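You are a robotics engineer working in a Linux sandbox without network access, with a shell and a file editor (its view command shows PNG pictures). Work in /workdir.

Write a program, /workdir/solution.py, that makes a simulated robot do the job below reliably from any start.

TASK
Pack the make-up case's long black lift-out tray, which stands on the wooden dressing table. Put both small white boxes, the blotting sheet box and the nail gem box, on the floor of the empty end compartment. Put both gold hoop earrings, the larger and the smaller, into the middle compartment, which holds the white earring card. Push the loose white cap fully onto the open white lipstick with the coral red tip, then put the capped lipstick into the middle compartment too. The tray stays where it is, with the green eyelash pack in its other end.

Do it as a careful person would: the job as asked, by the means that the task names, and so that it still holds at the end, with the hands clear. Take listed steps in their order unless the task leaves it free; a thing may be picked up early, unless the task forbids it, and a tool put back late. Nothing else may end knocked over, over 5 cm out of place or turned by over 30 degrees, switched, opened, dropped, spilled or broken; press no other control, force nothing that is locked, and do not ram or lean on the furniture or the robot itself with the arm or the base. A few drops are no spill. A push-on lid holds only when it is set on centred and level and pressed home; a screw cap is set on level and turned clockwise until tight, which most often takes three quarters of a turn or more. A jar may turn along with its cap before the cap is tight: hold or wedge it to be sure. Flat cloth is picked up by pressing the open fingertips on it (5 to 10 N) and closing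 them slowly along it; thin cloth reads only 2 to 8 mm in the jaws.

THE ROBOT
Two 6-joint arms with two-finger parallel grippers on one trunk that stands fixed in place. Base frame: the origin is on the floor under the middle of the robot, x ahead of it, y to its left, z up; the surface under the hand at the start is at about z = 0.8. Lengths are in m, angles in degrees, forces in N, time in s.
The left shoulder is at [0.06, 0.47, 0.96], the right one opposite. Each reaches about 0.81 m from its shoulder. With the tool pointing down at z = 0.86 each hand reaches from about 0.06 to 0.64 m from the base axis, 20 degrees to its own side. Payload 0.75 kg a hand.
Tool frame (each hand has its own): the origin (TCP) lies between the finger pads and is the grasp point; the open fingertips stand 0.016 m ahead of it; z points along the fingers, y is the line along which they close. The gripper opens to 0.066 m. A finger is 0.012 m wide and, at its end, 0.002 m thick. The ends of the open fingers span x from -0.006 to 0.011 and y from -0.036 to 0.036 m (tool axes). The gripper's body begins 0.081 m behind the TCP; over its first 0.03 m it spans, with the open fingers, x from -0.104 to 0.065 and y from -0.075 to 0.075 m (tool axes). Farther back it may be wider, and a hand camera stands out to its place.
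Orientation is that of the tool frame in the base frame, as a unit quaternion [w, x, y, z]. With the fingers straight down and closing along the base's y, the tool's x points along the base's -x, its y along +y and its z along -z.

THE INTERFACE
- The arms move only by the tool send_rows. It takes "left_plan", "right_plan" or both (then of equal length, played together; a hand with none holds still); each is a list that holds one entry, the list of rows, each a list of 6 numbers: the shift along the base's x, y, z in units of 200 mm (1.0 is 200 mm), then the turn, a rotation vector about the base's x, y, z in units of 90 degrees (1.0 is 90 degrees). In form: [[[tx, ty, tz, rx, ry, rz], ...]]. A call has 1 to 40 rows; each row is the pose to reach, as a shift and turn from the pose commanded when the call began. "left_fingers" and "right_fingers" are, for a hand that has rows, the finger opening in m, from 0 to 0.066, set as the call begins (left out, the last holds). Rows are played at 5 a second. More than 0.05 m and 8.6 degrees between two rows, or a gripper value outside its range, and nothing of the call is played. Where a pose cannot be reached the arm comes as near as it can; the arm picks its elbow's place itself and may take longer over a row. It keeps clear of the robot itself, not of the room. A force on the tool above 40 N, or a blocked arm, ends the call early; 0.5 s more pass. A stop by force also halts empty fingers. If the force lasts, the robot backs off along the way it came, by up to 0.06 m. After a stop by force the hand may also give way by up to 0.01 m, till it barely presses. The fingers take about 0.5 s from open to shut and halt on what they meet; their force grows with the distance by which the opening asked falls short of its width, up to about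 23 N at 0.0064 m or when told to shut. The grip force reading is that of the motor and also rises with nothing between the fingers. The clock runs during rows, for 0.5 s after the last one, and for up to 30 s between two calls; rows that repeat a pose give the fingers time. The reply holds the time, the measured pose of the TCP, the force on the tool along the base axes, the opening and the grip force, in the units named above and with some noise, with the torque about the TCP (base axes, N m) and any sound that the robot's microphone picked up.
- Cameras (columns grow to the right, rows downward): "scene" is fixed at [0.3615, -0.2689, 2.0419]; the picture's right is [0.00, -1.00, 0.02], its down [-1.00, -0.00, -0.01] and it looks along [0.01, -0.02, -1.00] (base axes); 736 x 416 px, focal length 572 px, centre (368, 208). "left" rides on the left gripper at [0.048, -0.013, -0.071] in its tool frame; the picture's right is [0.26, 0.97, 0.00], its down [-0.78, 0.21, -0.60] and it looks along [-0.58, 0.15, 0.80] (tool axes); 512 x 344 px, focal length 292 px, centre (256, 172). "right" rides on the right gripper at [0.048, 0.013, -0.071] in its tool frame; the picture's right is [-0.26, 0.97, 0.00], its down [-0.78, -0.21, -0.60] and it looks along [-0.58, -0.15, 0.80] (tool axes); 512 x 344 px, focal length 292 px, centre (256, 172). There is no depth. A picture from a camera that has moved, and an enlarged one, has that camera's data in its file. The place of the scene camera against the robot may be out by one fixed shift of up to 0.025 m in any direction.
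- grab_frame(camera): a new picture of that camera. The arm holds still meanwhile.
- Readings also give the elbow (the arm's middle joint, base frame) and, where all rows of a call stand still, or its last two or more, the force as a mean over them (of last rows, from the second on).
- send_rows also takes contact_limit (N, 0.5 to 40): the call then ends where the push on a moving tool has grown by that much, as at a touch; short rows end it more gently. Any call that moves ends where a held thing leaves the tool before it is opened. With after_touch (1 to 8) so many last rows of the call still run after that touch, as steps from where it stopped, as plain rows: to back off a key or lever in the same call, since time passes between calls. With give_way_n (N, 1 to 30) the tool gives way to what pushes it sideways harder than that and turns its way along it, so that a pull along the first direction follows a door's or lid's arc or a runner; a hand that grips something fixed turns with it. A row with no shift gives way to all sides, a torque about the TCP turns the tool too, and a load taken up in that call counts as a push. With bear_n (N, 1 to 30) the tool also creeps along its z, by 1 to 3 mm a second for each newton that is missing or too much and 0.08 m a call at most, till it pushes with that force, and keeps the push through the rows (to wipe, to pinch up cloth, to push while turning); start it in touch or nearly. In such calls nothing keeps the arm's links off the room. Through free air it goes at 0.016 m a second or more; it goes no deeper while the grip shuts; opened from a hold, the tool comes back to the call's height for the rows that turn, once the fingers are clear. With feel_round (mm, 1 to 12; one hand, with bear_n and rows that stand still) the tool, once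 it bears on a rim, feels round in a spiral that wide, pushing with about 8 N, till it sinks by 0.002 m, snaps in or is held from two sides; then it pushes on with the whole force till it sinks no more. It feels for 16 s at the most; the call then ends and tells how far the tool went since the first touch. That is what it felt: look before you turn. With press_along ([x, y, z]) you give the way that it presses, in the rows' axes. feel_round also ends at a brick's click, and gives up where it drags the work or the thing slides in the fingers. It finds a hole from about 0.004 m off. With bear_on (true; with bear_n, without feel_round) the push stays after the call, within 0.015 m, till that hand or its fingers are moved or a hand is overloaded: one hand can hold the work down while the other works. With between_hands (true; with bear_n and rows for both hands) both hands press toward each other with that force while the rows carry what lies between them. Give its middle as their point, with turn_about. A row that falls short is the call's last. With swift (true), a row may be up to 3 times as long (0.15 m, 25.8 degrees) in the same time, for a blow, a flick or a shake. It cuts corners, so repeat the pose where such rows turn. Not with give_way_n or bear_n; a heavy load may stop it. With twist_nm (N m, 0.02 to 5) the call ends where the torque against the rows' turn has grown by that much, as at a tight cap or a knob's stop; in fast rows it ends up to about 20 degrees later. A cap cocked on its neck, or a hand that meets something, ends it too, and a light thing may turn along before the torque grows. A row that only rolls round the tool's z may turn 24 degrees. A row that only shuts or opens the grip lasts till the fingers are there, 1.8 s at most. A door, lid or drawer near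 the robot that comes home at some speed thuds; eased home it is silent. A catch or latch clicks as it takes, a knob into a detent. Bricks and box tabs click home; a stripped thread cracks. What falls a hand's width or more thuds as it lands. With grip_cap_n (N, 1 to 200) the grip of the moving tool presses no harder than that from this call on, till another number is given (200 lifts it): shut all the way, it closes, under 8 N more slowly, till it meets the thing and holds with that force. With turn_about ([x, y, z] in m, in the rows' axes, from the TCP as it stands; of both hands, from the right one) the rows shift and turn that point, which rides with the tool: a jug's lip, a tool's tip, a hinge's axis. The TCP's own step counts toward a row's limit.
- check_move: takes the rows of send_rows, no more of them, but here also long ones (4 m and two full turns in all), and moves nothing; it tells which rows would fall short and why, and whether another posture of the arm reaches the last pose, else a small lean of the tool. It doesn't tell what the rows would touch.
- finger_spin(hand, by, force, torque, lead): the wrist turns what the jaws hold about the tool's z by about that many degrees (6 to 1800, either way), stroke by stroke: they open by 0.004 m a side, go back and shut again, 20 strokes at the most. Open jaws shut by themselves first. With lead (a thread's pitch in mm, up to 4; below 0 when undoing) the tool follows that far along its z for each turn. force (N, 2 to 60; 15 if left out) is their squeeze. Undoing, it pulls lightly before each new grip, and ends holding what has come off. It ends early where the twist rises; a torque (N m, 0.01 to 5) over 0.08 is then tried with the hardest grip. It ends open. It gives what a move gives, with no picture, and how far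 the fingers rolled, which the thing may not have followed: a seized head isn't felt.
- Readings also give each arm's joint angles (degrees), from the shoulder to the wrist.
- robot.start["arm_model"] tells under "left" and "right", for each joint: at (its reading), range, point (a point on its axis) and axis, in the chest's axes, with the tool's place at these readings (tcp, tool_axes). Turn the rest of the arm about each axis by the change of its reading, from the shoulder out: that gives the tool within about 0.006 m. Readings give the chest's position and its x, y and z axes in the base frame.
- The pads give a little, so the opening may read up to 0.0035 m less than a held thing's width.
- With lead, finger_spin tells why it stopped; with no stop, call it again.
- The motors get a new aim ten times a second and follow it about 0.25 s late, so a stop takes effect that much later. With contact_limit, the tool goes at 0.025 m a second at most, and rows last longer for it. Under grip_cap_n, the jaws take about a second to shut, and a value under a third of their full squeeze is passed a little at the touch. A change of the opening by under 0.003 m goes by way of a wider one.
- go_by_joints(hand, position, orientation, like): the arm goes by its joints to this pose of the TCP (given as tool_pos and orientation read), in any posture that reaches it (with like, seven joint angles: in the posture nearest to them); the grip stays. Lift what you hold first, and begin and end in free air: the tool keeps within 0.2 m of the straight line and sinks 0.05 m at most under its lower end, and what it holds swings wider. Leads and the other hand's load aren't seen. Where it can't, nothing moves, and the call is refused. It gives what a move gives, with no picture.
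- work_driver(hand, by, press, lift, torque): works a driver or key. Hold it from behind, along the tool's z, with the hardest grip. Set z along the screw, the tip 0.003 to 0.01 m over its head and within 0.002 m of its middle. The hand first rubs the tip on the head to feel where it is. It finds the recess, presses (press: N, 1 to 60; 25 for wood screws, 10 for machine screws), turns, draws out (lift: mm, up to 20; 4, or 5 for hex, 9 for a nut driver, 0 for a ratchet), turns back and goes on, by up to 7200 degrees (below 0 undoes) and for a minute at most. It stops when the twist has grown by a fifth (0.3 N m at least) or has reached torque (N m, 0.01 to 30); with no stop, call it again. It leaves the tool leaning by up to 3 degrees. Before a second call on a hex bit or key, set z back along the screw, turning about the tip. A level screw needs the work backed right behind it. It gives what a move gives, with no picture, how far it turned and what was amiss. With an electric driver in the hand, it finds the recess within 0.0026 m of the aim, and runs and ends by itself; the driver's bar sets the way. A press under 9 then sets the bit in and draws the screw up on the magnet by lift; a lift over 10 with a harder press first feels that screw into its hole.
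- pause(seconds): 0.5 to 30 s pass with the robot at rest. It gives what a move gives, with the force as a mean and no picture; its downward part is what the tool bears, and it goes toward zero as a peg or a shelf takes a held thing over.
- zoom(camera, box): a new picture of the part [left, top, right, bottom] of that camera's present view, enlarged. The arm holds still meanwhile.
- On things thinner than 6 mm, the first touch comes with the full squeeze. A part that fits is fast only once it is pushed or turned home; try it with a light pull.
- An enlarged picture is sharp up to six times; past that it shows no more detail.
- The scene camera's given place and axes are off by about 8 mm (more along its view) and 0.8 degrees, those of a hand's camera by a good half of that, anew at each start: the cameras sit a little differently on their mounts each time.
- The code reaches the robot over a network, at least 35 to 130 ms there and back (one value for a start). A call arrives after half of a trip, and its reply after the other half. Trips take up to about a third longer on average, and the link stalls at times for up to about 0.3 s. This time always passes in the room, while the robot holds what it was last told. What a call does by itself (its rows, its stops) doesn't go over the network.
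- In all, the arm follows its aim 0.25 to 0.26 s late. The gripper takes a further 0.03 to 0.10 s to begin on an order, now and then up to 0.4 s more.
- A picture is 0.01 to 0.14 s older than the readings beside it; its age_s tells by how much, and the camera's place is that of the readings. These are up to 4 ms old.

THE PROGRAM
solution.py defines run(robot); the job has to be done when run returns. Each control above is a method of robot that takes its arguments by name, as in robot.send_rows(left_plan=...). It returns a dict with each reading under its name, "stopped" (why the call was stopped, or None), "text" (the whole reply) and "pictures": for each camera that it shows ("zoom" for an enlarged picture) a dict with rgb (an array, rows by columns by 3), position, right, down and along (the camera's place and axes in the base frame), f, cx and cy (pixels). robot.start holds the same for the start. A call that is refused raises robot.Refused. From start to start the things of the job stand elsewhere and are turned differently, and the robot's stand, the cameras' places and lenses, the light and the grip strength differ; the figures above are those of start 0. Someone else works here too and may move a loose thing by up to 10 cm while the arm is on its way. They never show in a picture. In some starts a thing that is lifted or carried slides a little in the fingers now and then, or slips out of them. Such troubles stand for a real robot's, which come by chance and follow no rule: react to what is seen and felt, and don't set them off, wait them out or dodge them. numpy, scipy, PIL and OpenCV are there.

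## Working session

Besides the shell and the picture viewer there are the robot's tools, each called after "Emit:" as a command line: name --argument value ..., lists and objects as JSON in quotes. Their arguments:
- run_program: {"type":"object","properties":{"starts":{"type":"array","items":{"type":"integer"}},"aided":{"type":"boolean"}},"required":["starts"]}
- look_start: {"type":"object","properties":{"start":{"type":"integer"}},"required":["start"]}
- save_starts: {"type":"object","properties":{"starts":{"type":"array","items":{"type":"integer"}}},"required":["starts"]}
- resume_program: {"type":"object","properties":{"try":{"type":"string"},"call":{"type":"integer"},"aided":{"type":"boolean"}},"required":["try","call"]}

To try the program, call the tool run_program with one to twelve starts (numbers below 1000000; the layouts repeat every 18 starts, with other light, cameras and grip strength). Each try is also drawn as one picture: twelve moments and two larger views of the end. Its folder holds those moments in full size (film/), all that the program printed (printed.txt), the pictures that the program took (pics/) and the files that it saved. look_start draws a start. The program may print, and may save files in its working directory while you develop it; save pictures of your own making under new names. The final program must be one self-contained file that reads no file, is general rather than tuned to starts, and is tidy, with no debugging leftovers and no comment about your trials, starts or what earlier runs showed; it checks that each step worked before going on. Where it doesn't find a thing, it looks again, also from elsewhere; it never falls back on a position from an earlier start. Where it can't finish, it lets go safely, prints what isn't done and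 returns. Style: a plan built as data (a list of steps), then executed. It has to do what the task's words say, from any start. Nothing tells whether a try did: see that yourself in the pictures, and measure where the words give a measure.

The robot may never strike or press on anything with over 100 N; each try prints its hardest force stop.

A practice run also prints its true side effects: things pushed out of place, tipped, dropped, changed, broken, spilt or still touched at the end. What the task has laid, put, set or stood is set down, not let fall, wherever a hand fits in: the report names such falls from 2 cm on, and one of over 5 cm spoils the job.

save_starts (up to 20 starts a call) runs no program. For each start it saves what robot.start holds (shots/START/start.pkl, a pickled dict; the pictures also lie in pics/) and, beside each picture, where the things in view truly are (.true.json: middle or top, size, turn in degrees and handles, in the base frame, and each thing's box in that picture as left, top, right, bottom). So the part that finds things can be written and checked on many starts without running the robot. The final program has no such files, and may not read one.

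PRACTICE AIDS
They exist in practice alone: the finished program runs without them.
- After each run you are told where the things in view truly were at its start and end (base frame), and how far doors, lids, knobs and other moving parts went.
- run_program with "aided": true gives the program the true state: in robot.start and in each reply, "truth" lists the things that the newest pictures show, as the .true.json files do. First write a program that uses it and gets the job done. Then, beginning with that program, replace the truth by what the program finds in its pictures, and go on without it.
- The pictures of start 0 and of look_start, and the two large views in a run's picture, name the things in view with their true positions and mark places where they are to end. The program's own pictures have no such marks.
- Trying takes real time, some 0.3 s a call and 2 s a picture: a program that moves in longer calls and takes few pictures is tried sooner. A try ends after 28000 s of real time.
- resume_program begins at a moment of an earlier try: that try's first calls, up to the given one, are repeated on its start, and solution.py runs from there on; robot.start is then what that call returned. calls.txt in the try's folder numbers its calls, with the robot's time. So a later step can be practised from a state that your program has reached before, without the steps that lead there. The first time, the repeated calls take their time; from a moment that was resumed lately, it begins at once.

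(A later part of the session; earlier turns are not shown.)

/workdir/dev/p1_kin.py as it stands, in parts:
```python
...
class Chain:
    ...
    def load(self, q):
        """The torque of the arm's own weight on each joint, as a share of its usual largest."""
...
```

```bash
cd /workdir && ls -la . dev runs && cat dev/p1_kin.py
```

```text
.:
total 40
drwxr-xr-x  7 agent agent 4096 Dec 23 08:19 .
drwxr-xr-x 22 root  root  4096 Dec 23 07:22 ..
drwxr-xr-x  2 agent agent 4096 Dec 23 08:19 dev
drwxr-xr-x  2 agent agent 4096 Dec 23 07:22 pics
drwxr-xr-x  8 agent agent 4096 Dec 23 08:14 runs
drwxr-xr-x 20 agent agent 4096 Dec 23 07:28 shots
-rw-r--r--  1 agent agent 2435 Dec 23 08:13 solution.py
drwxr-xr-x  3 agent agent 4096 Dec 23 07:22 start0
-rw-r--r--  1 agent agent  560 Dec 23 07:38 tools_truth.py

dev:
total 48
drwxr-xr-x 2 agent agent 4096 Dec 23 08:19 .
drwxr-xr-x 7 agent agent 4096 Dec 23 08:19 ..
-rw-r--r-- 1 agent agent 1531 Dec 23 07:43 base0.py
-rw-r--r-- 1 agent agent 4056 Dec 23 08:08 cal0.py
-rw-r--r-- 1 agent agent 2182 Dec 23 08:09 cal1.py
-rw-r--r-- 1 agent agent  853 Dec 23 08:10 fric0.py
-rw-r--r-- 1 agent agent  459 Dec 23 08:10 fric1.py
-rw-r--r-- 1 agent agent 9861 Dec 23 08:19 p1_kin.py
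-rw-r--r-- 1 agent agent 2614 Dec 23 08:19 t_plan0.py
-rw-r--r-- 1 agent agent  625 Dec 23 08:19 truth.py

runs:
total 32
drwxr-xr-x 8 agent agent 4096 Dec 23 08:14 .
drwxr-xr-x 7 agent agent 4096 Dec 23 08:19 ..
drwxr-xr-x 4 agent agent 4096 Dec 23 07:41 002_start0
drwxr-xr-x 4 agent agent 4096 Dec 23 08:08 003_start0
drwxr-xr-x 4 agent agent 4096 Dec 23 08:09 003_start11
drwxr-xr-x 4 agent agent 4096 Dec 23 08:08 003_start14
drwxr-xr-x 4 agent agent 4096 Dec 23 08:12 004_start3
drwxr-xr-x 4 agent agent 4096 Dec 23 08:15 005_start0
"""Pack the make-up tray: two boxes, two hoop earrings and the capped lipstick.

The arms' readings are off by some millimetres and degrees, so each arm first calibrates
itself on its own fingertips and on the tray's rim. Things are found by fitting their known
shapes to the pictures, and each step is checked by eye before the next one begins.

Lengths are in m and angles in radians, unless a name or a comment says otherwise. A pose is
a 4 x 4 matrix. The pose of a hand has the tool's axes and lies between the fingertips.
"""
import itertools
from dataclasses import dataclass, field

import cv2
import numpy as np
from scipy import ndimage
from scipy.optimize import least_squares
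from scipy.spatial.transform import Rotation

DEG = np.pi / 180

# ----------------------------------------------------------------------------- measures

TABLE = 0.8
TRAY_OUTER = np.array([0.356, 0.143])
TRAY_INNER = np.array([0.347, 0.134])
TRAY_HEIGHT = 0.052
TRAY_FLOOR = 0.003
DIVIDER_HEIGHT = 0.05
COMPARTMENT = np.array([0.108, 0.134])
COMPARTMENT_PITCH = 0.119
CASE = np.array([0.38, 0.278, 0.33])
BOX = np.array([0.074, 0.05, 0.022])
HOOP_RADIUS, HOOP_WIRE = 0.0287, 0.003
CAP_RADIUS, CAP_HEIGHT = 0.0105, 0.047
LIPSTICK_RADIUS, LIPSTICK_HEIGHT = 0.01, 0.067

OPEN = 0.066
TIP = np.array([0.0025, 0.0, 0.016])     # the middle of the fingertips, in the tool frame
FINGER_WIDTH, FINGER_END = 0.012, 0.0015
FINGER_FLARE, FINGER_TAPER = 0.36, 0.42  # growth of half width and thickness with the length


class Trouble(Exception):
    """A step did not go as planned."""


# ----------------------------------------------------------------------------- poses

def turn(axis, angle):
    """Poses turned about the axis 0, 1 or 2."""
    angle = np.asarray(angle, float)
    pose = np.tile(np.eye(4), angle.shape + (1, 1))
    i, j = (axis + 1) % 3, (axis + 2) % 3
    pose[..., i, i] = pose[..., j, j] = np.cos(angle)
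    pose[..., j, i], pose[..., i, j] = np.sin(angle), -np.sin(angle)
    return pose


def shift(x=0.0, y=0.0, z=0.0):
    """Poses that are only shifted."""
    offset = np.stack(np.broadcast_arrays(x, y, z), -1)
    pose = np.tile(np.eye(4), offset.shape[:-1] + (1, 1))
    pose[..., :3, 3] = offset
    return pose


def twist(motion):
    """The pose for a shift and a rotation vector."""
    pose = shift(*motion[:3])
    pose[:3, :3] = cv2.Rodrigues(np.array(motion[3:], float))[0]
    return pose


def inverse(pose):
    return np.linalg.inv(pose)


def transform(pose, points):
    return points @ np.swapaxes(pose[..., :3, :3], -1, -2) + pose[..., None, :3, 3]


def place_of(pose):
    return pose[..., :3, 3]


def yaw_of(pose):
    return np.arctan2(pose[1, 0], pose[0, 0])


def difference(a, b):
    """The shift and the rotation vector that lead from pose a to pose b, in the base's axes."""
    spin = Rotation.from_matrix(b[:3, :3] @ a[:3, :3].T).as_rotvec()
    return np.r_[place_of(b) - place_of(a), spin]


def between(a, b, share):
    motion = difference(a, b) * share
    pose = twist(np.r_[0, 0, 0, motion[3:]]) @ a
    pose[:3, 3] = place_of(a) + motion[:3]
    return pose


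def grid(*values):
    """All combinations of the values, as one flat array for each."""
    return [v.ravel() for v in np.meshgrid(*values, indexing="ij")]


def norm(vectors):
    return np.linalg.norm(vectors, axis=-1)


DOWN = turn(1, np.pi)


# ----------------------------------------------------------------------------- arm geometry

class Chain:
    """Waist, shoulder, elbow, forearm roll, wrist pitch and wrist roll of one arm."""

    LOW = np.array([-120, -65, 20, -75, 15, -165]) * DEG
    HIGH = np.array([120, 76, 150, 75, 120, 165]) * DEG

    def __init__(self, model, chest):
        points = np.array(model["point"])
        self.shoulder = points[1] + chest
        self.upper = norm(points[3] - points[1])
        self.fore = norm(points[5] - points[3])
        self.to_tip = shift(*TIP) @ shift(z=norm(np.array(model["tcp"]) - points[5]))

    def frames(self, q):
        """The poses of shoulder, elbow, wrist and hand."""
        shoulder = shift(*self.shoulder) @ turn(2, q[..., 0]) @ turn(1, q[..., 1])
        elbow = shoulder @ shift(z=self.upper) @ turn(1, q[..., 2]) @ turn(2, q[..., 3])
        wrist = elbow @ shift(z=self.fore) @ turn(1, q[..., 4])
        return shoulder, elbow, wrist, wrist @ turn(2, q[..., 5]) @ self.to_tip

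    def pose(self, q):
        return self.frames(q)[-1]

    def joints(self, pose):
        """The joint angles for poses of the hand; a pose too far away gives a straight arm."""
        x, y, z = np.moveaxis(place_of(pose @ inverse(self.to_tip)) - self.shoulder, -1, 0)
        out = np.hypot(x, y)
        cosine = (out**2 + z**2 - self.upper**2 - self.fore**2) / (2 * self.upper * self.fore)
        elbow = np.arccos(np.clip(cosine, -1, 1))
        shoulder = np.arctan2(out, z) - np.arctan2(self.fore * np.sin(elbow),
                                                   self.upper + self.fore * np.cos(elbow))
        waist = np.arctan2(y, x)
        rest = turn(1, -shoulder - elbow) @ turn(2, -waist) @ pose
        return np.stack([waist, shoulder, elbow,
                         np.arctan2(rest[..., 1, 2], rest[..., 0, 2]),
                         np.arccos(np.clip(rest[..., 2, 2], -1, 1)),
                         np.arctan2(rest[..., 2, 1], -rest[..., 2, 0])], -1)

    def allows(self, q):
        return np.all((q > self.LOW) & (q < self.HIGH), axis=-1)

    def load(self, q):
        """The torque of the arm's own weight on each joint, as a share of its usual largest."""
        shoulder, elbow, wrist, hand = self.frames(q)
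        hand_mass = transform(hand, np.array([[-0.02, 0, -0.13]]))[0]
        fore_mass = (place_of(elbow) + place_of(wrist)) / 2

        def torque(frame, axis, mass):
            return -np.cross(frame[:3, axis], mass - place_of(frame))[2]

        return np.array([0.0,
                         (torque(shoulder, 1, hand_mass) + torque(shoulder, 1, fore_mass)) / 0.9,
                         (torque(elbow @ turn(2, -q[3]), 1, (hand_mass + fore_mass) / 2)) / 0.25,
                         torque(elbow, 2, hand_mass) / 0.05,
                         torque(wrist, 1, hand_mass) / 0.05,
                         torque(wrist, 2, hand_mass) / 0.02])


def finger_outline(opening, side, lengths):
    """The four edges of a finger, at these lengths from its end, in the hand's frame."""
    d = np.asarray(lengths)[:, None]
    half_width = np.minimum(FINGER_WIDTH / 2 + FINGER_FLARE * d, 0.032)
    thickness = np.minimum(FINGER_END + FINGER_TAPER * d, 0.026)
    x = half_width * [1, 1, -1, -1]
    y = side * (opening / 2 + thickness * [1, 0, 0, 1] + 0.09 * d * [0, 1, 1, 0])
    return np.stack(np.broadcast_arrays(x, y, -d), -1).reshape(-1, 3)


def hand_spheres(opening):
    """Centres and radii that cover the fingers, their rail, the cameras and the wrist."""
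    lengths = np.r_[np.arange(0, 0.066, 0.005), 0.075, 0.09]
    parts = [(finger_outline(opening, side, lengths), 0.0) for side in (1, -1)]
    parts += [
        (np.stack(grid([-0.018, 0.013], np.linspace(-0.063, 0.063, 7), [-0.105]), -1), 0.017),
        (np.stack(grid([0.05], [-0.013, 0.013], [-0.1]), -1), 0.016),
        (np.stack(grid([-0.09, -0.06], [-0.01, 0.01], [-0.13]), -1), 0.028),
        (np.stack(grid([-0.005], [0.0], [-0.15, -0.18, -0.215]), -1), 0.042),
    ]
    return (np.concatenate([centres for centres, _ in parts]),
            np.concatenate([np.full(len(centres), radius) for centres, radius in parts]))


@dataclass
class Block:
    """An obstacle: a cuboid round a pose, and the distance that is wanted from it."""
    pose: np.ndarray
    size: np.ndarray
    berth: float

    def distance(self, points):
        outside = np.abs((points - place_of(self.pose)) @ self.pose[:3, :3]) - self.size / 2
        return norm(np.maximum(outside, 0)) + np.minimum(outside.max(-1), 0)


def room(chain, q, opening, blocks, cargo=None):
    """For each posture, the least distance from the blocks, as a share of the wanted one."""
    _, elbow, wrist, hand = chain.frames(q)
    centres, radii = hand_spheres(opening)
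    if cargo is not None:
        centres, radii = np.r_[centres, cargo], np.r_[radii, np.zeros(len(cargo))]
    shares = np.linspace(0, 0.85, 6)[:, None]
    forearm = place_of(elbow)[:, None] * (1 - shares) + place_of(wrist)[:, None] * shares
    points = np.concatenate([transform(hand, centres), forearm], 1)
    radii = np.r_[radii, np.full(len(shares), 0.035)]
    least = np.where(radii > 0, (points[..., 2] - radii - TABLE) / 0.02, np.inf).min(1)
    for block in blocks:
        near = block.distance(place_of(hand)) < (0.55 if block.size[2] > 0.1 else 0.17)
        if near.any():
            gap = (block.distance(points[near]) - radii).min(1)
            least[near] = np.minimum(least[near], gap / block.berth)
    return least


def strain(chain, poses, opening, blocks, lift=0.0, cargo=None):
    """How awkward it is to come down by `lift` to each pose; infinite where it can't be done."""
    q, above = chain.joints(poses), chain.joints(shift(z=lift) @ poses)
    cost = np.full(len(poses), np.inf)
    usable = chain.allows(q) & chain.allows(above) & (np.abs(q - above).max(-1) < 1.0)
    if usable.any():
        q, above = q[usable], above[usable]
        free = room(chain, q, opening, blocks, cargo)
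        lean = np.arccos(np.clip(-poses[usable, 2, 2], -1, 1))
        cost[usable] = (np.where(free < 0.3, np.inf, 6 * np.maximum(1 - free, 0) ** 2)
                        + (lean / (25 * DEG)) ** 2
                        + (np.maximum(38 * DEG - above[:, 2], 0) / (14 * DEG)) ** 2
                        + (np.maximum(35 * DEG - q[:, 4], 0) / (15 * DEG)) ** 2
                        + (q[:, 3] / (70 * DEG)) ** 2
                        + 0.3 * (q[:, 5] / (150 * DEG)) ** 2)
    return cost
```

```bash
cd /workdir && cat dev/truth.py dev/t_plan0.py dev/base0.py dev/cal0.py dev/cal1.py
```

```text
import json,pickle,numpy as np
def layout(s):
    T={}
    for c in ('scene','left','right'):
        for x in json.load(open(f'/workdir/shots/{s}/pics/000_{c}.true.json'))['things']:
            n=x['name']
            if n=='hoop earring': n='hoop%d'%round(x['size'][0]*1000)
            T[n]=x
    if 'lipstick cap' not in T: 
        l=T['make-up case left latch']['centre']; T['lipstick cap']={'centre':[l[0]-.262,l[1]-.166,.823],'yaw':0}
    c=T['lipstick cap']['centre']; T['case']={'centre':[c[0]+.402,c[1]+.168,.965],'yaw':0}
    return T
def start(s): return pickle.load(open(f'/workdir/shots/{s}/start.pkl','rb'))
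import sys,time; sys.path.insert(0,'dev')
from p1_kin import *
from truth import *
np.set_printoptions(precision=2,suppress=True,linewidth=170)
def P(t,z=TABLE): return shift(t['centre'][0],t['centre'][1],z)@turn(2,t['yaw']*DEG)
for s in range(18):
    T=layout(s); st=start(s); ch={h:Chain(st['arm_model'][h],np.array([0,0,.96])) for h in('left','right')}
    if s==0:
        q=ch['right'].joints(shift(*st['right_tool_pos'])@DOWN@shift(*TIP)); print(q/DEG,st['right_joint angles'],ch['right'].pose(q)[:3,3],ch['right'].load(q))
    tray=P(T['lift-out tray'])
    B=[Block(P(T['case'])@shift(z=.165),CASE,.03),Block(shift(-.05,0,.7),np.array([.5,1.2,.27]),.02)]
    for sg in(1,-1):
        B+=[Block(tray@shift(0,sg*.06925,.026),np.array([.356,.0045,.052]),.008),Block(tray@shift(sg*.17575,0,.026),np.array([.0045,.143,.052]),.008),Block(tray@shift(sg*.0595,0,.025),np.array([.004,.134,.05]),.008)]
    lip=Block(P(T['lipstick'])@shift(z=.0335),np.array([.02,.02,.067]),.02); cap=Block(P(T['lipstick cap'])@shift(z=.0235),np.array([.02,.02,.047]),.02)
    def best(picks,grips,goals,op,blocks,op2,lift=.06):
        out=[]
        for h,c in ch.items():
            a=strain(c,(picks[None]@grips[:,None]).reshape(-1,4,4),op,blocks,lift).reshape(len(grips),-1).min(1)
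            b=strain(c,(goals[None]@grips[:,None]).reshape(-1,4,4),op2,blocks,lift).reshape(len(grips),-1).min(1)
            i=np.argmin(a+b); out.append((a[i]+b[i],h[0],a[i],b[i],np.arcsin(grips[i,0,2])/DEG,a.min()))
        o=min(out); return '%s %.1f+%.1f l%.0f'%o[1:5]
    line=[]; t0=time.time()
    yaws=turn(2,np.arange(24)*15*DEG)
    for n in ('blotting sheet box','nail gem box'):
        lean,=grid(np.arange(-35,36,5)*DEG)
        line.append(best(P(T[n])@turn(2,[0,np.pi]),shift(z=.011)@DOWN@turn(1,lean),(tray@shift(-.119,np.array([.019,-.019]),.003)@turn(2,[[0],[np.pi]])).reshape(-1,4,4),.062,B,.052))
    for n in ('hoop60','hoop62'):
        side,lean=grid([1,-1],np.arange(-35,36,5)*DEG)
        gx,gy,gz,ya=grid([-.016,0,.016],[-.028,0,.028],[.004,.012],np.arange(24)*15*DEG)
        line.append(best(P(T[n])@yaws,shift(0,side*.029,.006*abs(np.sin(lean)))@DOWN@turn(1,lean),tray@shift(gx,gy,gz)@turn(2,ya),.02,B+[lip,cap],.01))
    lean,=grid(np.arange(-35,36,5)*DEG)
    line.append(best(P(T['lipstick cap'])@yaws,shift(z=.028)@DOWN@turn(1,lean),P(T['lipstick'],.827)@yaws,.04,B,.025))
    gx,gy,ya=grid([-.03,0,.03],[-.035],np.arange(24)*15*DEG)
    line.append(best(P(T['lipstick'])@yaws,shift(z=.05)@DOWN@turn(1,lean),tray@shift(gx,gy,.003)@turn(2,ya),.04,B,.03))
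    print(s,' | '.join(line),'%.1fs'%(time.time()-t0))
import time, pickle, numpy as np
from scipy.spatial.transform import Rotation as Rot
LOG=[]
DOWN=np.array([[-1,0,0],[0,1,0],[0,0,-1.]])
def Rz(a): return Rot.from_euler('z',a,degrees=True).as_matrix()
def Ry(a): return Rot.from_euler('y',a,degrees=True).as_matrix()
def Rx(a): return Rot.from_euler('x',a,degrees=True).as_matrix()
def quatR(q): return Rot.from_quat([q[1],q[2],q[3],q[0]]).as_matrix()
class Bot:
    def __init__(s,robot):
        s.robot=robot; s.last=robot.start
        s.cmd={h:(np.array(robot.start[h+'_tool_pos']),quatR(robot.start[h+'_orientation'])) for h in('left','right')}
        LOG.append(('start',{},robot.start,dict(s.cmd)))
        s.truth={}
        for t in robot.start.get('truth',[]):
            n=t['name']
            if n=='hoop earring': n='hoop%d'%round(t['size'][0]*1000)
            s.truth[n]=t
    def call(s,name,**k):
        r=getattr(s.robot,name)(**k)
        if 'right_tool_pos' in r: s.last=r
        if r['stopped']: print('STOPPED',name,r['stopped'])
        LOG.append((name,k,r,dict(s.cmd))); return r
    def move(s,h,p,R,hold=1,step=0.04,**k):
        p0,R0=s.cmd[h]; d=np.array(p)-p0; rv=Rot.from_matrix(R@R0.T).as_rotvec(degrees=True)
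        n=max(1,int(np.ceil(max(np.linalg.norm(d)/step,np.linalg.norm(rv)/8))))
        rows=[list(d*i/n/0.2)+list(rv*i/n/90) for i in range(1,n+1)]
        rows+= [rows[-1]]*hold
        s.cmd[h]=(np.array(p,float),R)
        return s.call('send_rows',**{h+'_plan':[rows]},**k)
    def save(s): pickle.dump(LOG,open('log.pkl','wb'))
import pickle,sys,numpy as np,cv2
from scipy.spatial.transform import Rotation as Rot
from scipy.optimize import least_squares
from scipy.ndimage import map_coordinates
np.set_printoptions(precision=2,suppress=True,linewidth=170)
def quatR(q): return Rot.from_quat([q[1],q[2],q[3],q[0]]).as_matrix()
def proj(P,pos,R,p):
    c=(P-pos)@R; return np.stack([p['cx']+p['f']*c[...,0]/c[...,2],p['cy']+p['f']*c[...,1]/c[...,2]],-1)
def samp(im,uv): return map_coordinates(im,[uv[...,1]-.5,uv[...,0]-.5],order=1,cval=np.nan)
def rim(t):
    a=np.radians(t['yaw']); u=np.array([np.cos(a),np.sin(a),0]); v=np.array([-u[1],u[0],0]); c=np.array(t['centre'][:2]+[0.852])
    P=[];N=[]
    for s in (1,-1):
        for k in np.linspace(-.165,.165,45): P.append(c+k*u+s*.067*v); N.append(s*v)
        for k in np.linspace(-.06,.06,20): P.append(c+k*v+s*.1735*u); N.append(s*u)
    return np.array(P),np.array(N)
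def normals(P,N,pos,R,p):
    uv=proj(P,pos,R,p); T=np.cross(N,[0,0,1.]); t=proj(P+1e-3*T,pos,R,p)-uv; n=np.stack([t[:,1],-t[:,0]],1); n/=np.linalg.norm(n,axis=1)[:,None]
    n*=np.sign(((proj(P+1e-3*N,pos,R,p)-uv)*n).sum(1))[:,None]; return uv,n
def load(run):
    L=pickle.load(open(run+'/log.pkl','rb')); T={t['name']:t for t in L[0][2]['truth']}; out=[]; last=L[0][2]
    for n,k,r,c in L:
        if 'right_tool_pos' in r: last=r
        if n=='grab_frame':
            h=k['camera']; out.append(dict(h=h,p=r['pictures'][h],tcp=np.array(last[h+'_tool_pos']),Rt=quatR(last[h+'_orientation']),q=np.array(last[h+'_joint angles']),F=last[h+'_contact_force'],M=last[h+'_moment'],cmd=c[h]))
    return L[0][2],T,out
def fit(o,T,fmask):
    p=o['p']; g=cv2.GaussianBlur(p['rgb'][...,2].astype('f4'),(0,0),0.7); g=np.log(g+15); g[fmask]=np.nan
    R0=np.stack([p['right'],p['down'],p['along']],1); pos0=p['position']; P,N=rim(T['lift-out tray'])
    def pose(x):
        dR=Rot.from_rotvec(x[:3],degrees=True).as_matrix(); return o['tcp']+dR@(pos0-o['tcp'])+x[3:]*1e-3,dR@R0
    gb=np.log(cv2.GaussianBlur(p['rgb'][...,2].astype('f4'),(0,0),1.5)+15); gb[fmask]=np.nan
    best=[]
    for a in np.arange(-8,8.1,1):
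      for b in np.arange(-8,8.1,1):
        for c in np.arange(-6,6.1,2):
            x=np.array([a,b,c,0,0,0.]); uv,n=normals(P[::2],N[::2],*pose(x),p)
            best.append((np.nansum(np.clip(samp(gb,uv+3*n)-samp(gb,uv-4*n),0,1)),x))
    x=max(best,key=lambda b:b[0])[1]
    for w in (14,8,4,3):
        uv,n=normals(P,N,*pose(x),p); s=np.arange(-w,w+.01,.25)
        pr=samp(g,uv[:,None]+s[None,:,None]*n[:,None]); lin=np.exp(pr)
        d=pr[:,8:]-pr[:,:-8]; ok=~np.isnan(d).any(1); d=np.nan_to_num(d); i=d.argmax(1); ok&=d.max(1)>0.45
        e=np.zeros(len(P))
        for j in np.where(ok)[0]:
            seg=lin[j,i[j]:i[j]+9]; lv=seg[0]+min(0.5*(seg.max()-seg[0]),35); k=np.argmax(seg>=lv); e[j]=s[i[j]+k]-.25*(seg[k]-lv)/max(seg[k]-seg[k-1],1e-6)
        E=(uv+e[:,None]*n)[ok]; nn=n[ok]
        res=lambda x:np.r_[((proj(P[ok],*pose(x),p)-E)*nn).sum(1),x[:3]/15,x[3:]/15]
        r=least_squares(res,x,loss='cauchy',f_scale=max(w/6,.5)); x=r.x
    rr=r.fun[:-6]; inl=abs(rr)<1.2; J=r.jac; sd=np.sqrt(np.diag(np.linalg.inv(J.T@J)))
    o.update(x=x,P=P[ok][inl],E=E[inl],n=nn[inl],sd=sd,rms=rr[inl].std(),pose=pose(x))
if __name__=='__main__':
  for run in sys.argv[1:]:
    st,T,obs=load(run); ims=[]
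    for h in ('right','left'):
        O=[o for o in obs if o['h']==h]
        if not O: continue
        m=np.percentile([o['p']['rgb'][...,0] for o in O],85,axis=0)<75; m[:80]=0; m=cv2.dilate(m.astype('u1'),np.ones((5,5)))>0
        for o in O:
            fit(o,T,m); print(h,o['q'][[0,1,3,4,5,6]].round(0),'w',o['x'],'tool',o['Rt'].T@o['x'][:3],'sd %.1f'%o['sd'][:3].max(),len(o['E']),'%.2f'%o['rms'])
            im=o['p']['rgb'].copy()
            for u in o['E']: cv2.circle(im,(int(u[0]),int(u[1])),2,(0,255,0),-1)
            ims.append(im[::2,::2])
    pickle.dump((st['arm_model'],T,obs),open(run+'/fit.pkl','wb'))
    cv2.imwrite(run+'/fit.png',np.vstack([np.hstack(ims[i:i+4]) for i in range(0,len(ims),4)])[...,::-1])
import sys; sys.path.insert(0,'dev')
from cal0 import *
J6=[0,1,3,4,5,6]
def chain(am,q):
    R=np.eye(3); t=np.zeros(3); A=[];P=[]
    for j in J6:
        a=np.array(am['axis'][j]); a/=np.linalg.norm(a); p=np.array(am['point'][j])+[0,0,0.96]
        A.append(R@a); P.append(R@p+t)
        Rj=Rot.from_rotvec(a*np.radians(q[j]-am['at'][j])).as_matrix(); t=t+R@(p-Rj@p); R=R@Rj
    return np.array(A),np.array(P),R@(np.array(am['tcp'])+[0,0,0.96])+t,R@np.array(am['tool_axes']).T
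def grav(A,P,tcp,Rt):
    coms=[((P[1]+P[2])/2,0.8,1),((P[2]+P[4])/2,0.75,2),(P[4]+0.08*Rt[:,2]-0.015*Rt[:,0],0.8,5)]
    tau=np.zeros(6)
    for c,m,last in coms:
        for j in range(last+1): tau[j]+=A[j]@np.cross(c-P[j],[0,0,-9.81*m])
    return tau
if __name__=='__main__':
  for run in sys.argv[1:]:
    am,T,obs=pickle.load(open(run+'/fit.pkl','rb'))
    for h in ('right','left'):
        O=[o for o in obs if o['h']==h]
        if not O: continue
        for o in O:
            o['A'],o['Pj'],tcp,Rt=chain(am[h],o['q']); o['g']=grav(o['A'],o['Pj'],tcp,Rt)
        for mode in (0,1):
            def res(x,split=False):
                out=[]
                for o in O:
                    p=o['p']; R=np.stack([p['right'],p['down'],p['along']],1); pos=p['position']+o['Rt']@x[9:12]*1e-3
                    R=Rot.from_rotvec(o['Rt']@x[6:9],degrees=True).as_matrix()@R
                    dq=np.radians(x[:6]+mode*x[12:18]*o['g']*[0,.3,.3,2,2,2])
                    for j in range(5,-1,-1):
                        Rj=Rot.from_rotvec(o['A'][j]*dq[j]).as_matrix(); pos=o['Pj'][j]+Rj@(pos-o['Pj'][j]); R=Rj@R
                    c=np.array(T['lift-out tray']['centre']); Pw=c+(o['P']-c)@Rot.from_rotvec([0,0,x[18]],degrees=True).as_matrix().T
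                    out.append(((proj(Pw,pos,R,p)-o['E'])*o['n']).sum(1))
                if split: return out
                return np.r_[np.concatenate(out),x[:6]/3,x[6:9]/.4,x[9:12]/3,x[12:18]/2,x[18]/.3]
            r=least_squares(res,np.zeros(19),loss='soft_l1'); r=least_squares(res,r.x,loss='cauchy')
            print(run,h,'dq',r.x[:6],'cam',r.x[6:12],'flex',r.x[12:18]); print('   ',np.array([np.median(abs(e)) for e in res(r.x,True)]))
```

View /workdir/start0/pics/000_scene.png

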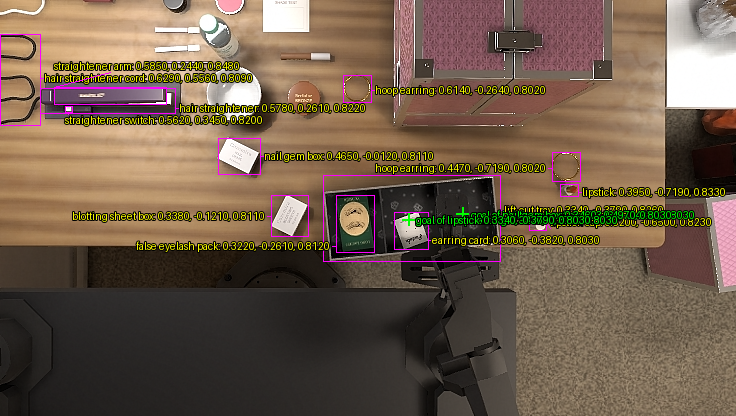

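```bash
cd /workdir && python3 -c "
import cv2,numpy as np
ims=[cv2.imread(f'shots/{s}/pics/000_scene.png') for s in range(18)]
for s,i in enumerate(ims): cv2.putText(i,str(s),(5,400),0,1,(0,255,255),2)
cv2.imwrite('/tmp/m1.png',np.vstack([np.hstack(ims[i:i+2]) for i in range(0,6,2)]))
cv2.imwrite('/tmp/m2.png',np.vstack([np.hstack(ims[i:i+2]) for i in range(6,12,2)]))
cv2.imwrite('/tmp/m3.png',np.vstack([np.hstack(ims[i:i+2]) for i in range(12,18,2)]))
"; cat shots/0/pics/000_scene.true.json | python3 -c "
import json,sys
for t in json.load(sys.stdin)['things']: print(t)" | cut -c1-260; ls runs/002_start0 runs/002_start0/pics runs/003_start0/pics | head -80
```

```text
{'name': 'blotting sheet box', 'centre': [0.338, -0.121, 0.811], 'size': [0.074, 0.05, 0.022], 'yaw': -26.0, 'tilt': 0, 'foot_top_z': [0.8, 0.822], 'box': [271, 195, 308, 236]}
{'name': 'lift-out tray card compartment', 'top': [0.346, -0.497, 0.803], 'size': [0.108, 0.134], 'yaw': 96.0}
{'name': 'nail gem box', 'centre': [0.465, -0.012, 0.811], 'size': [0.074, 0.05, 0.022], 'yaw': -116.0, 'tilt': 0, 'foot_top_z': [0.8, 0.822], 'box': [218, 138, 260, 174]}
{'name': 'hoop earring', 'centre': [0.447, -0.719, 0.802], 'size': [0.062, 0.062, 0.003], 'yaw': 176.0, 'tilt': 0, 'foot_top_z': [0.8, 0.803], 'box': [552, 152, 580, 181]}
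{'name': 'lift-out tray jewellery compartment', 'top': [0.334, -0.379, 0.803], 'size': [0.108, 0.134], 'yaw': 96.0}
{'name': 'hoop earring', 'centre': [0.614, -0.264, 0.802], 'size': [0.06, 0.06, 0.003], 'yaw': 33.0, 'tilt': 0, 'foot_top_z': [0.8, 0.803], 'box': [343, 75, 371, 102]}
{'name': 'lipstick', 'centre': [0.395, -0.719, 0.833], 'size': [0.02, 0.02, 0.067], 'yaw': -56.0, 'tilt': 0, 'foot_top_z': [0.8, 0.867], 'box': [560, 184, 578, 196]}
{'name': 'lift-out tray', 'centre': [0.334, -0.379, 0.826], 'size': [0.356, 0.143, 0.052], 'yaw': 96.0, 'tilt': 0, 'foot_top_z': [0.8, 0.852], 'box': [323, 175, 500, 261]}
{'name': 'earring card', 'centre': [0.306, -0.382, 0.803], 'size': [0.056, 0.066, 0.001], 'yaw': 110.0, 'tilt': 0, 'foot_top_z': [0.803, 0.804], 'box': [394, 212, 428, 249]}
{'name': 'false eyelash pack', 'centre': [0.322, -0.261, 0.812], 'size': [0.068, 0.115, 0.018], 'yaw': 98.0, 'tilt': 0, 'foot_top_z': [0.803, 0.821], 'box': [336, 195, 374, 252]}
{'name': 'straightener switch', 'centre': [0.562, 0.345, 0.82], 'handles': [[0.562, 0.345, 0.821]], 'moves': 'slides', 'axis': [0.0, -1.0, 0.0], 'now': 0.0, 'shut_open': [0.0, 0.01], 'box': [65, 106, 72, 112]}
{'name': 'lipstick cap', 'centre': [0.32, -0.65, 0.823], 'size': [0.021, 0.021, 0.047], 'yaw': -90.0, 'tilt': 0, 'foot_top_z': [0.8, 0.847], 'box': [529, 220, 546, 230]}
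{'name': 'hair straightener plug', 'centre': [0.65, 0.688, 0.95], 'size': [0.036, 0.04, 0.043], 'yaw': 0.0, 'tilt': 90, 'foot_top_z': [0.93, 0.97]}
{'name': 'hair straightener cord', 'centre': [0.629, 0.556, 0.809], 'corners': [[0.711, 0.434, 0.803], [0.706, 0.665, 0.812], [0.539, 0.662, 0.803], [0.585, 0.399, 0.82]], 'top_z': 0.92, 'box': [0, 34, 40, 125]}
{'name': 'hair straightener', 'centre': [0.578, 0.261, 0.822], 'size': [0.272, 0.047, 0.036], 'yaw': -90.0, 'tilt': 0, 'foot_top_z': [0.804, 0.84], 'box': [40, 88, 175, 113]}
{'name': 'straightener arm', 'centre': [0.585, 0.244, 0.848], 'handles': [[0.585, 0.262, 0.854]], 'moves': 'turns', 'axis': [1.0, 0.0, 0.0], 'pivot': [0.585, 0.382, 0.83], 'now': -0.0, 'shut_open': [0.0, 7.0], 'box': [54, 87, 166, 104]}
runs/002_start0:
calls.txt
film
film.png
log.pkl
pics
printed.txt
solution.py

runs/002_start0/pics:
000_left.json
000_left.png
000_right.json
000_right.png
000_scene.json
000_scene.png
001_right.json
001_right.png
002_zoom.json
002_zoom.png
003_zoom.json
003_zoom.png
007_right.json
007_right.png
010_right.json
010_right.png
012_right.json
012_right.png
014_right.json
014_right.png
016_right.json
016_right.png
017_zoom.json
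017_zoom.png
042_scene.json
042_scene.png

runs/003_start0/pics:
000_left.json
000_left.png
000_right.json
000_right.png
000_scene.json
000_scene.png
005_zoom.json
005_zoom.png
006_zoom.json
006_zoom.png
008_zoom.json
008_zoom.png
009_zoom.json
009_zoom.png
012_zoom.json
012_zoom.png
013_zoom.json
013_zoom.png
018_right.json
018_right.png
020_right.json
020_right.png
023_right.json
023_right.png
025_right.json
025_right.png
028_right.json
028_right.png
030_right.json
030_right.png
032_right.json
032_right.png
035_right.json
035_right.png
037_right.json
037_right.png
040_right.json
040_right.png
042_right.json
042_right.png
045_right.json
045_right.png
```

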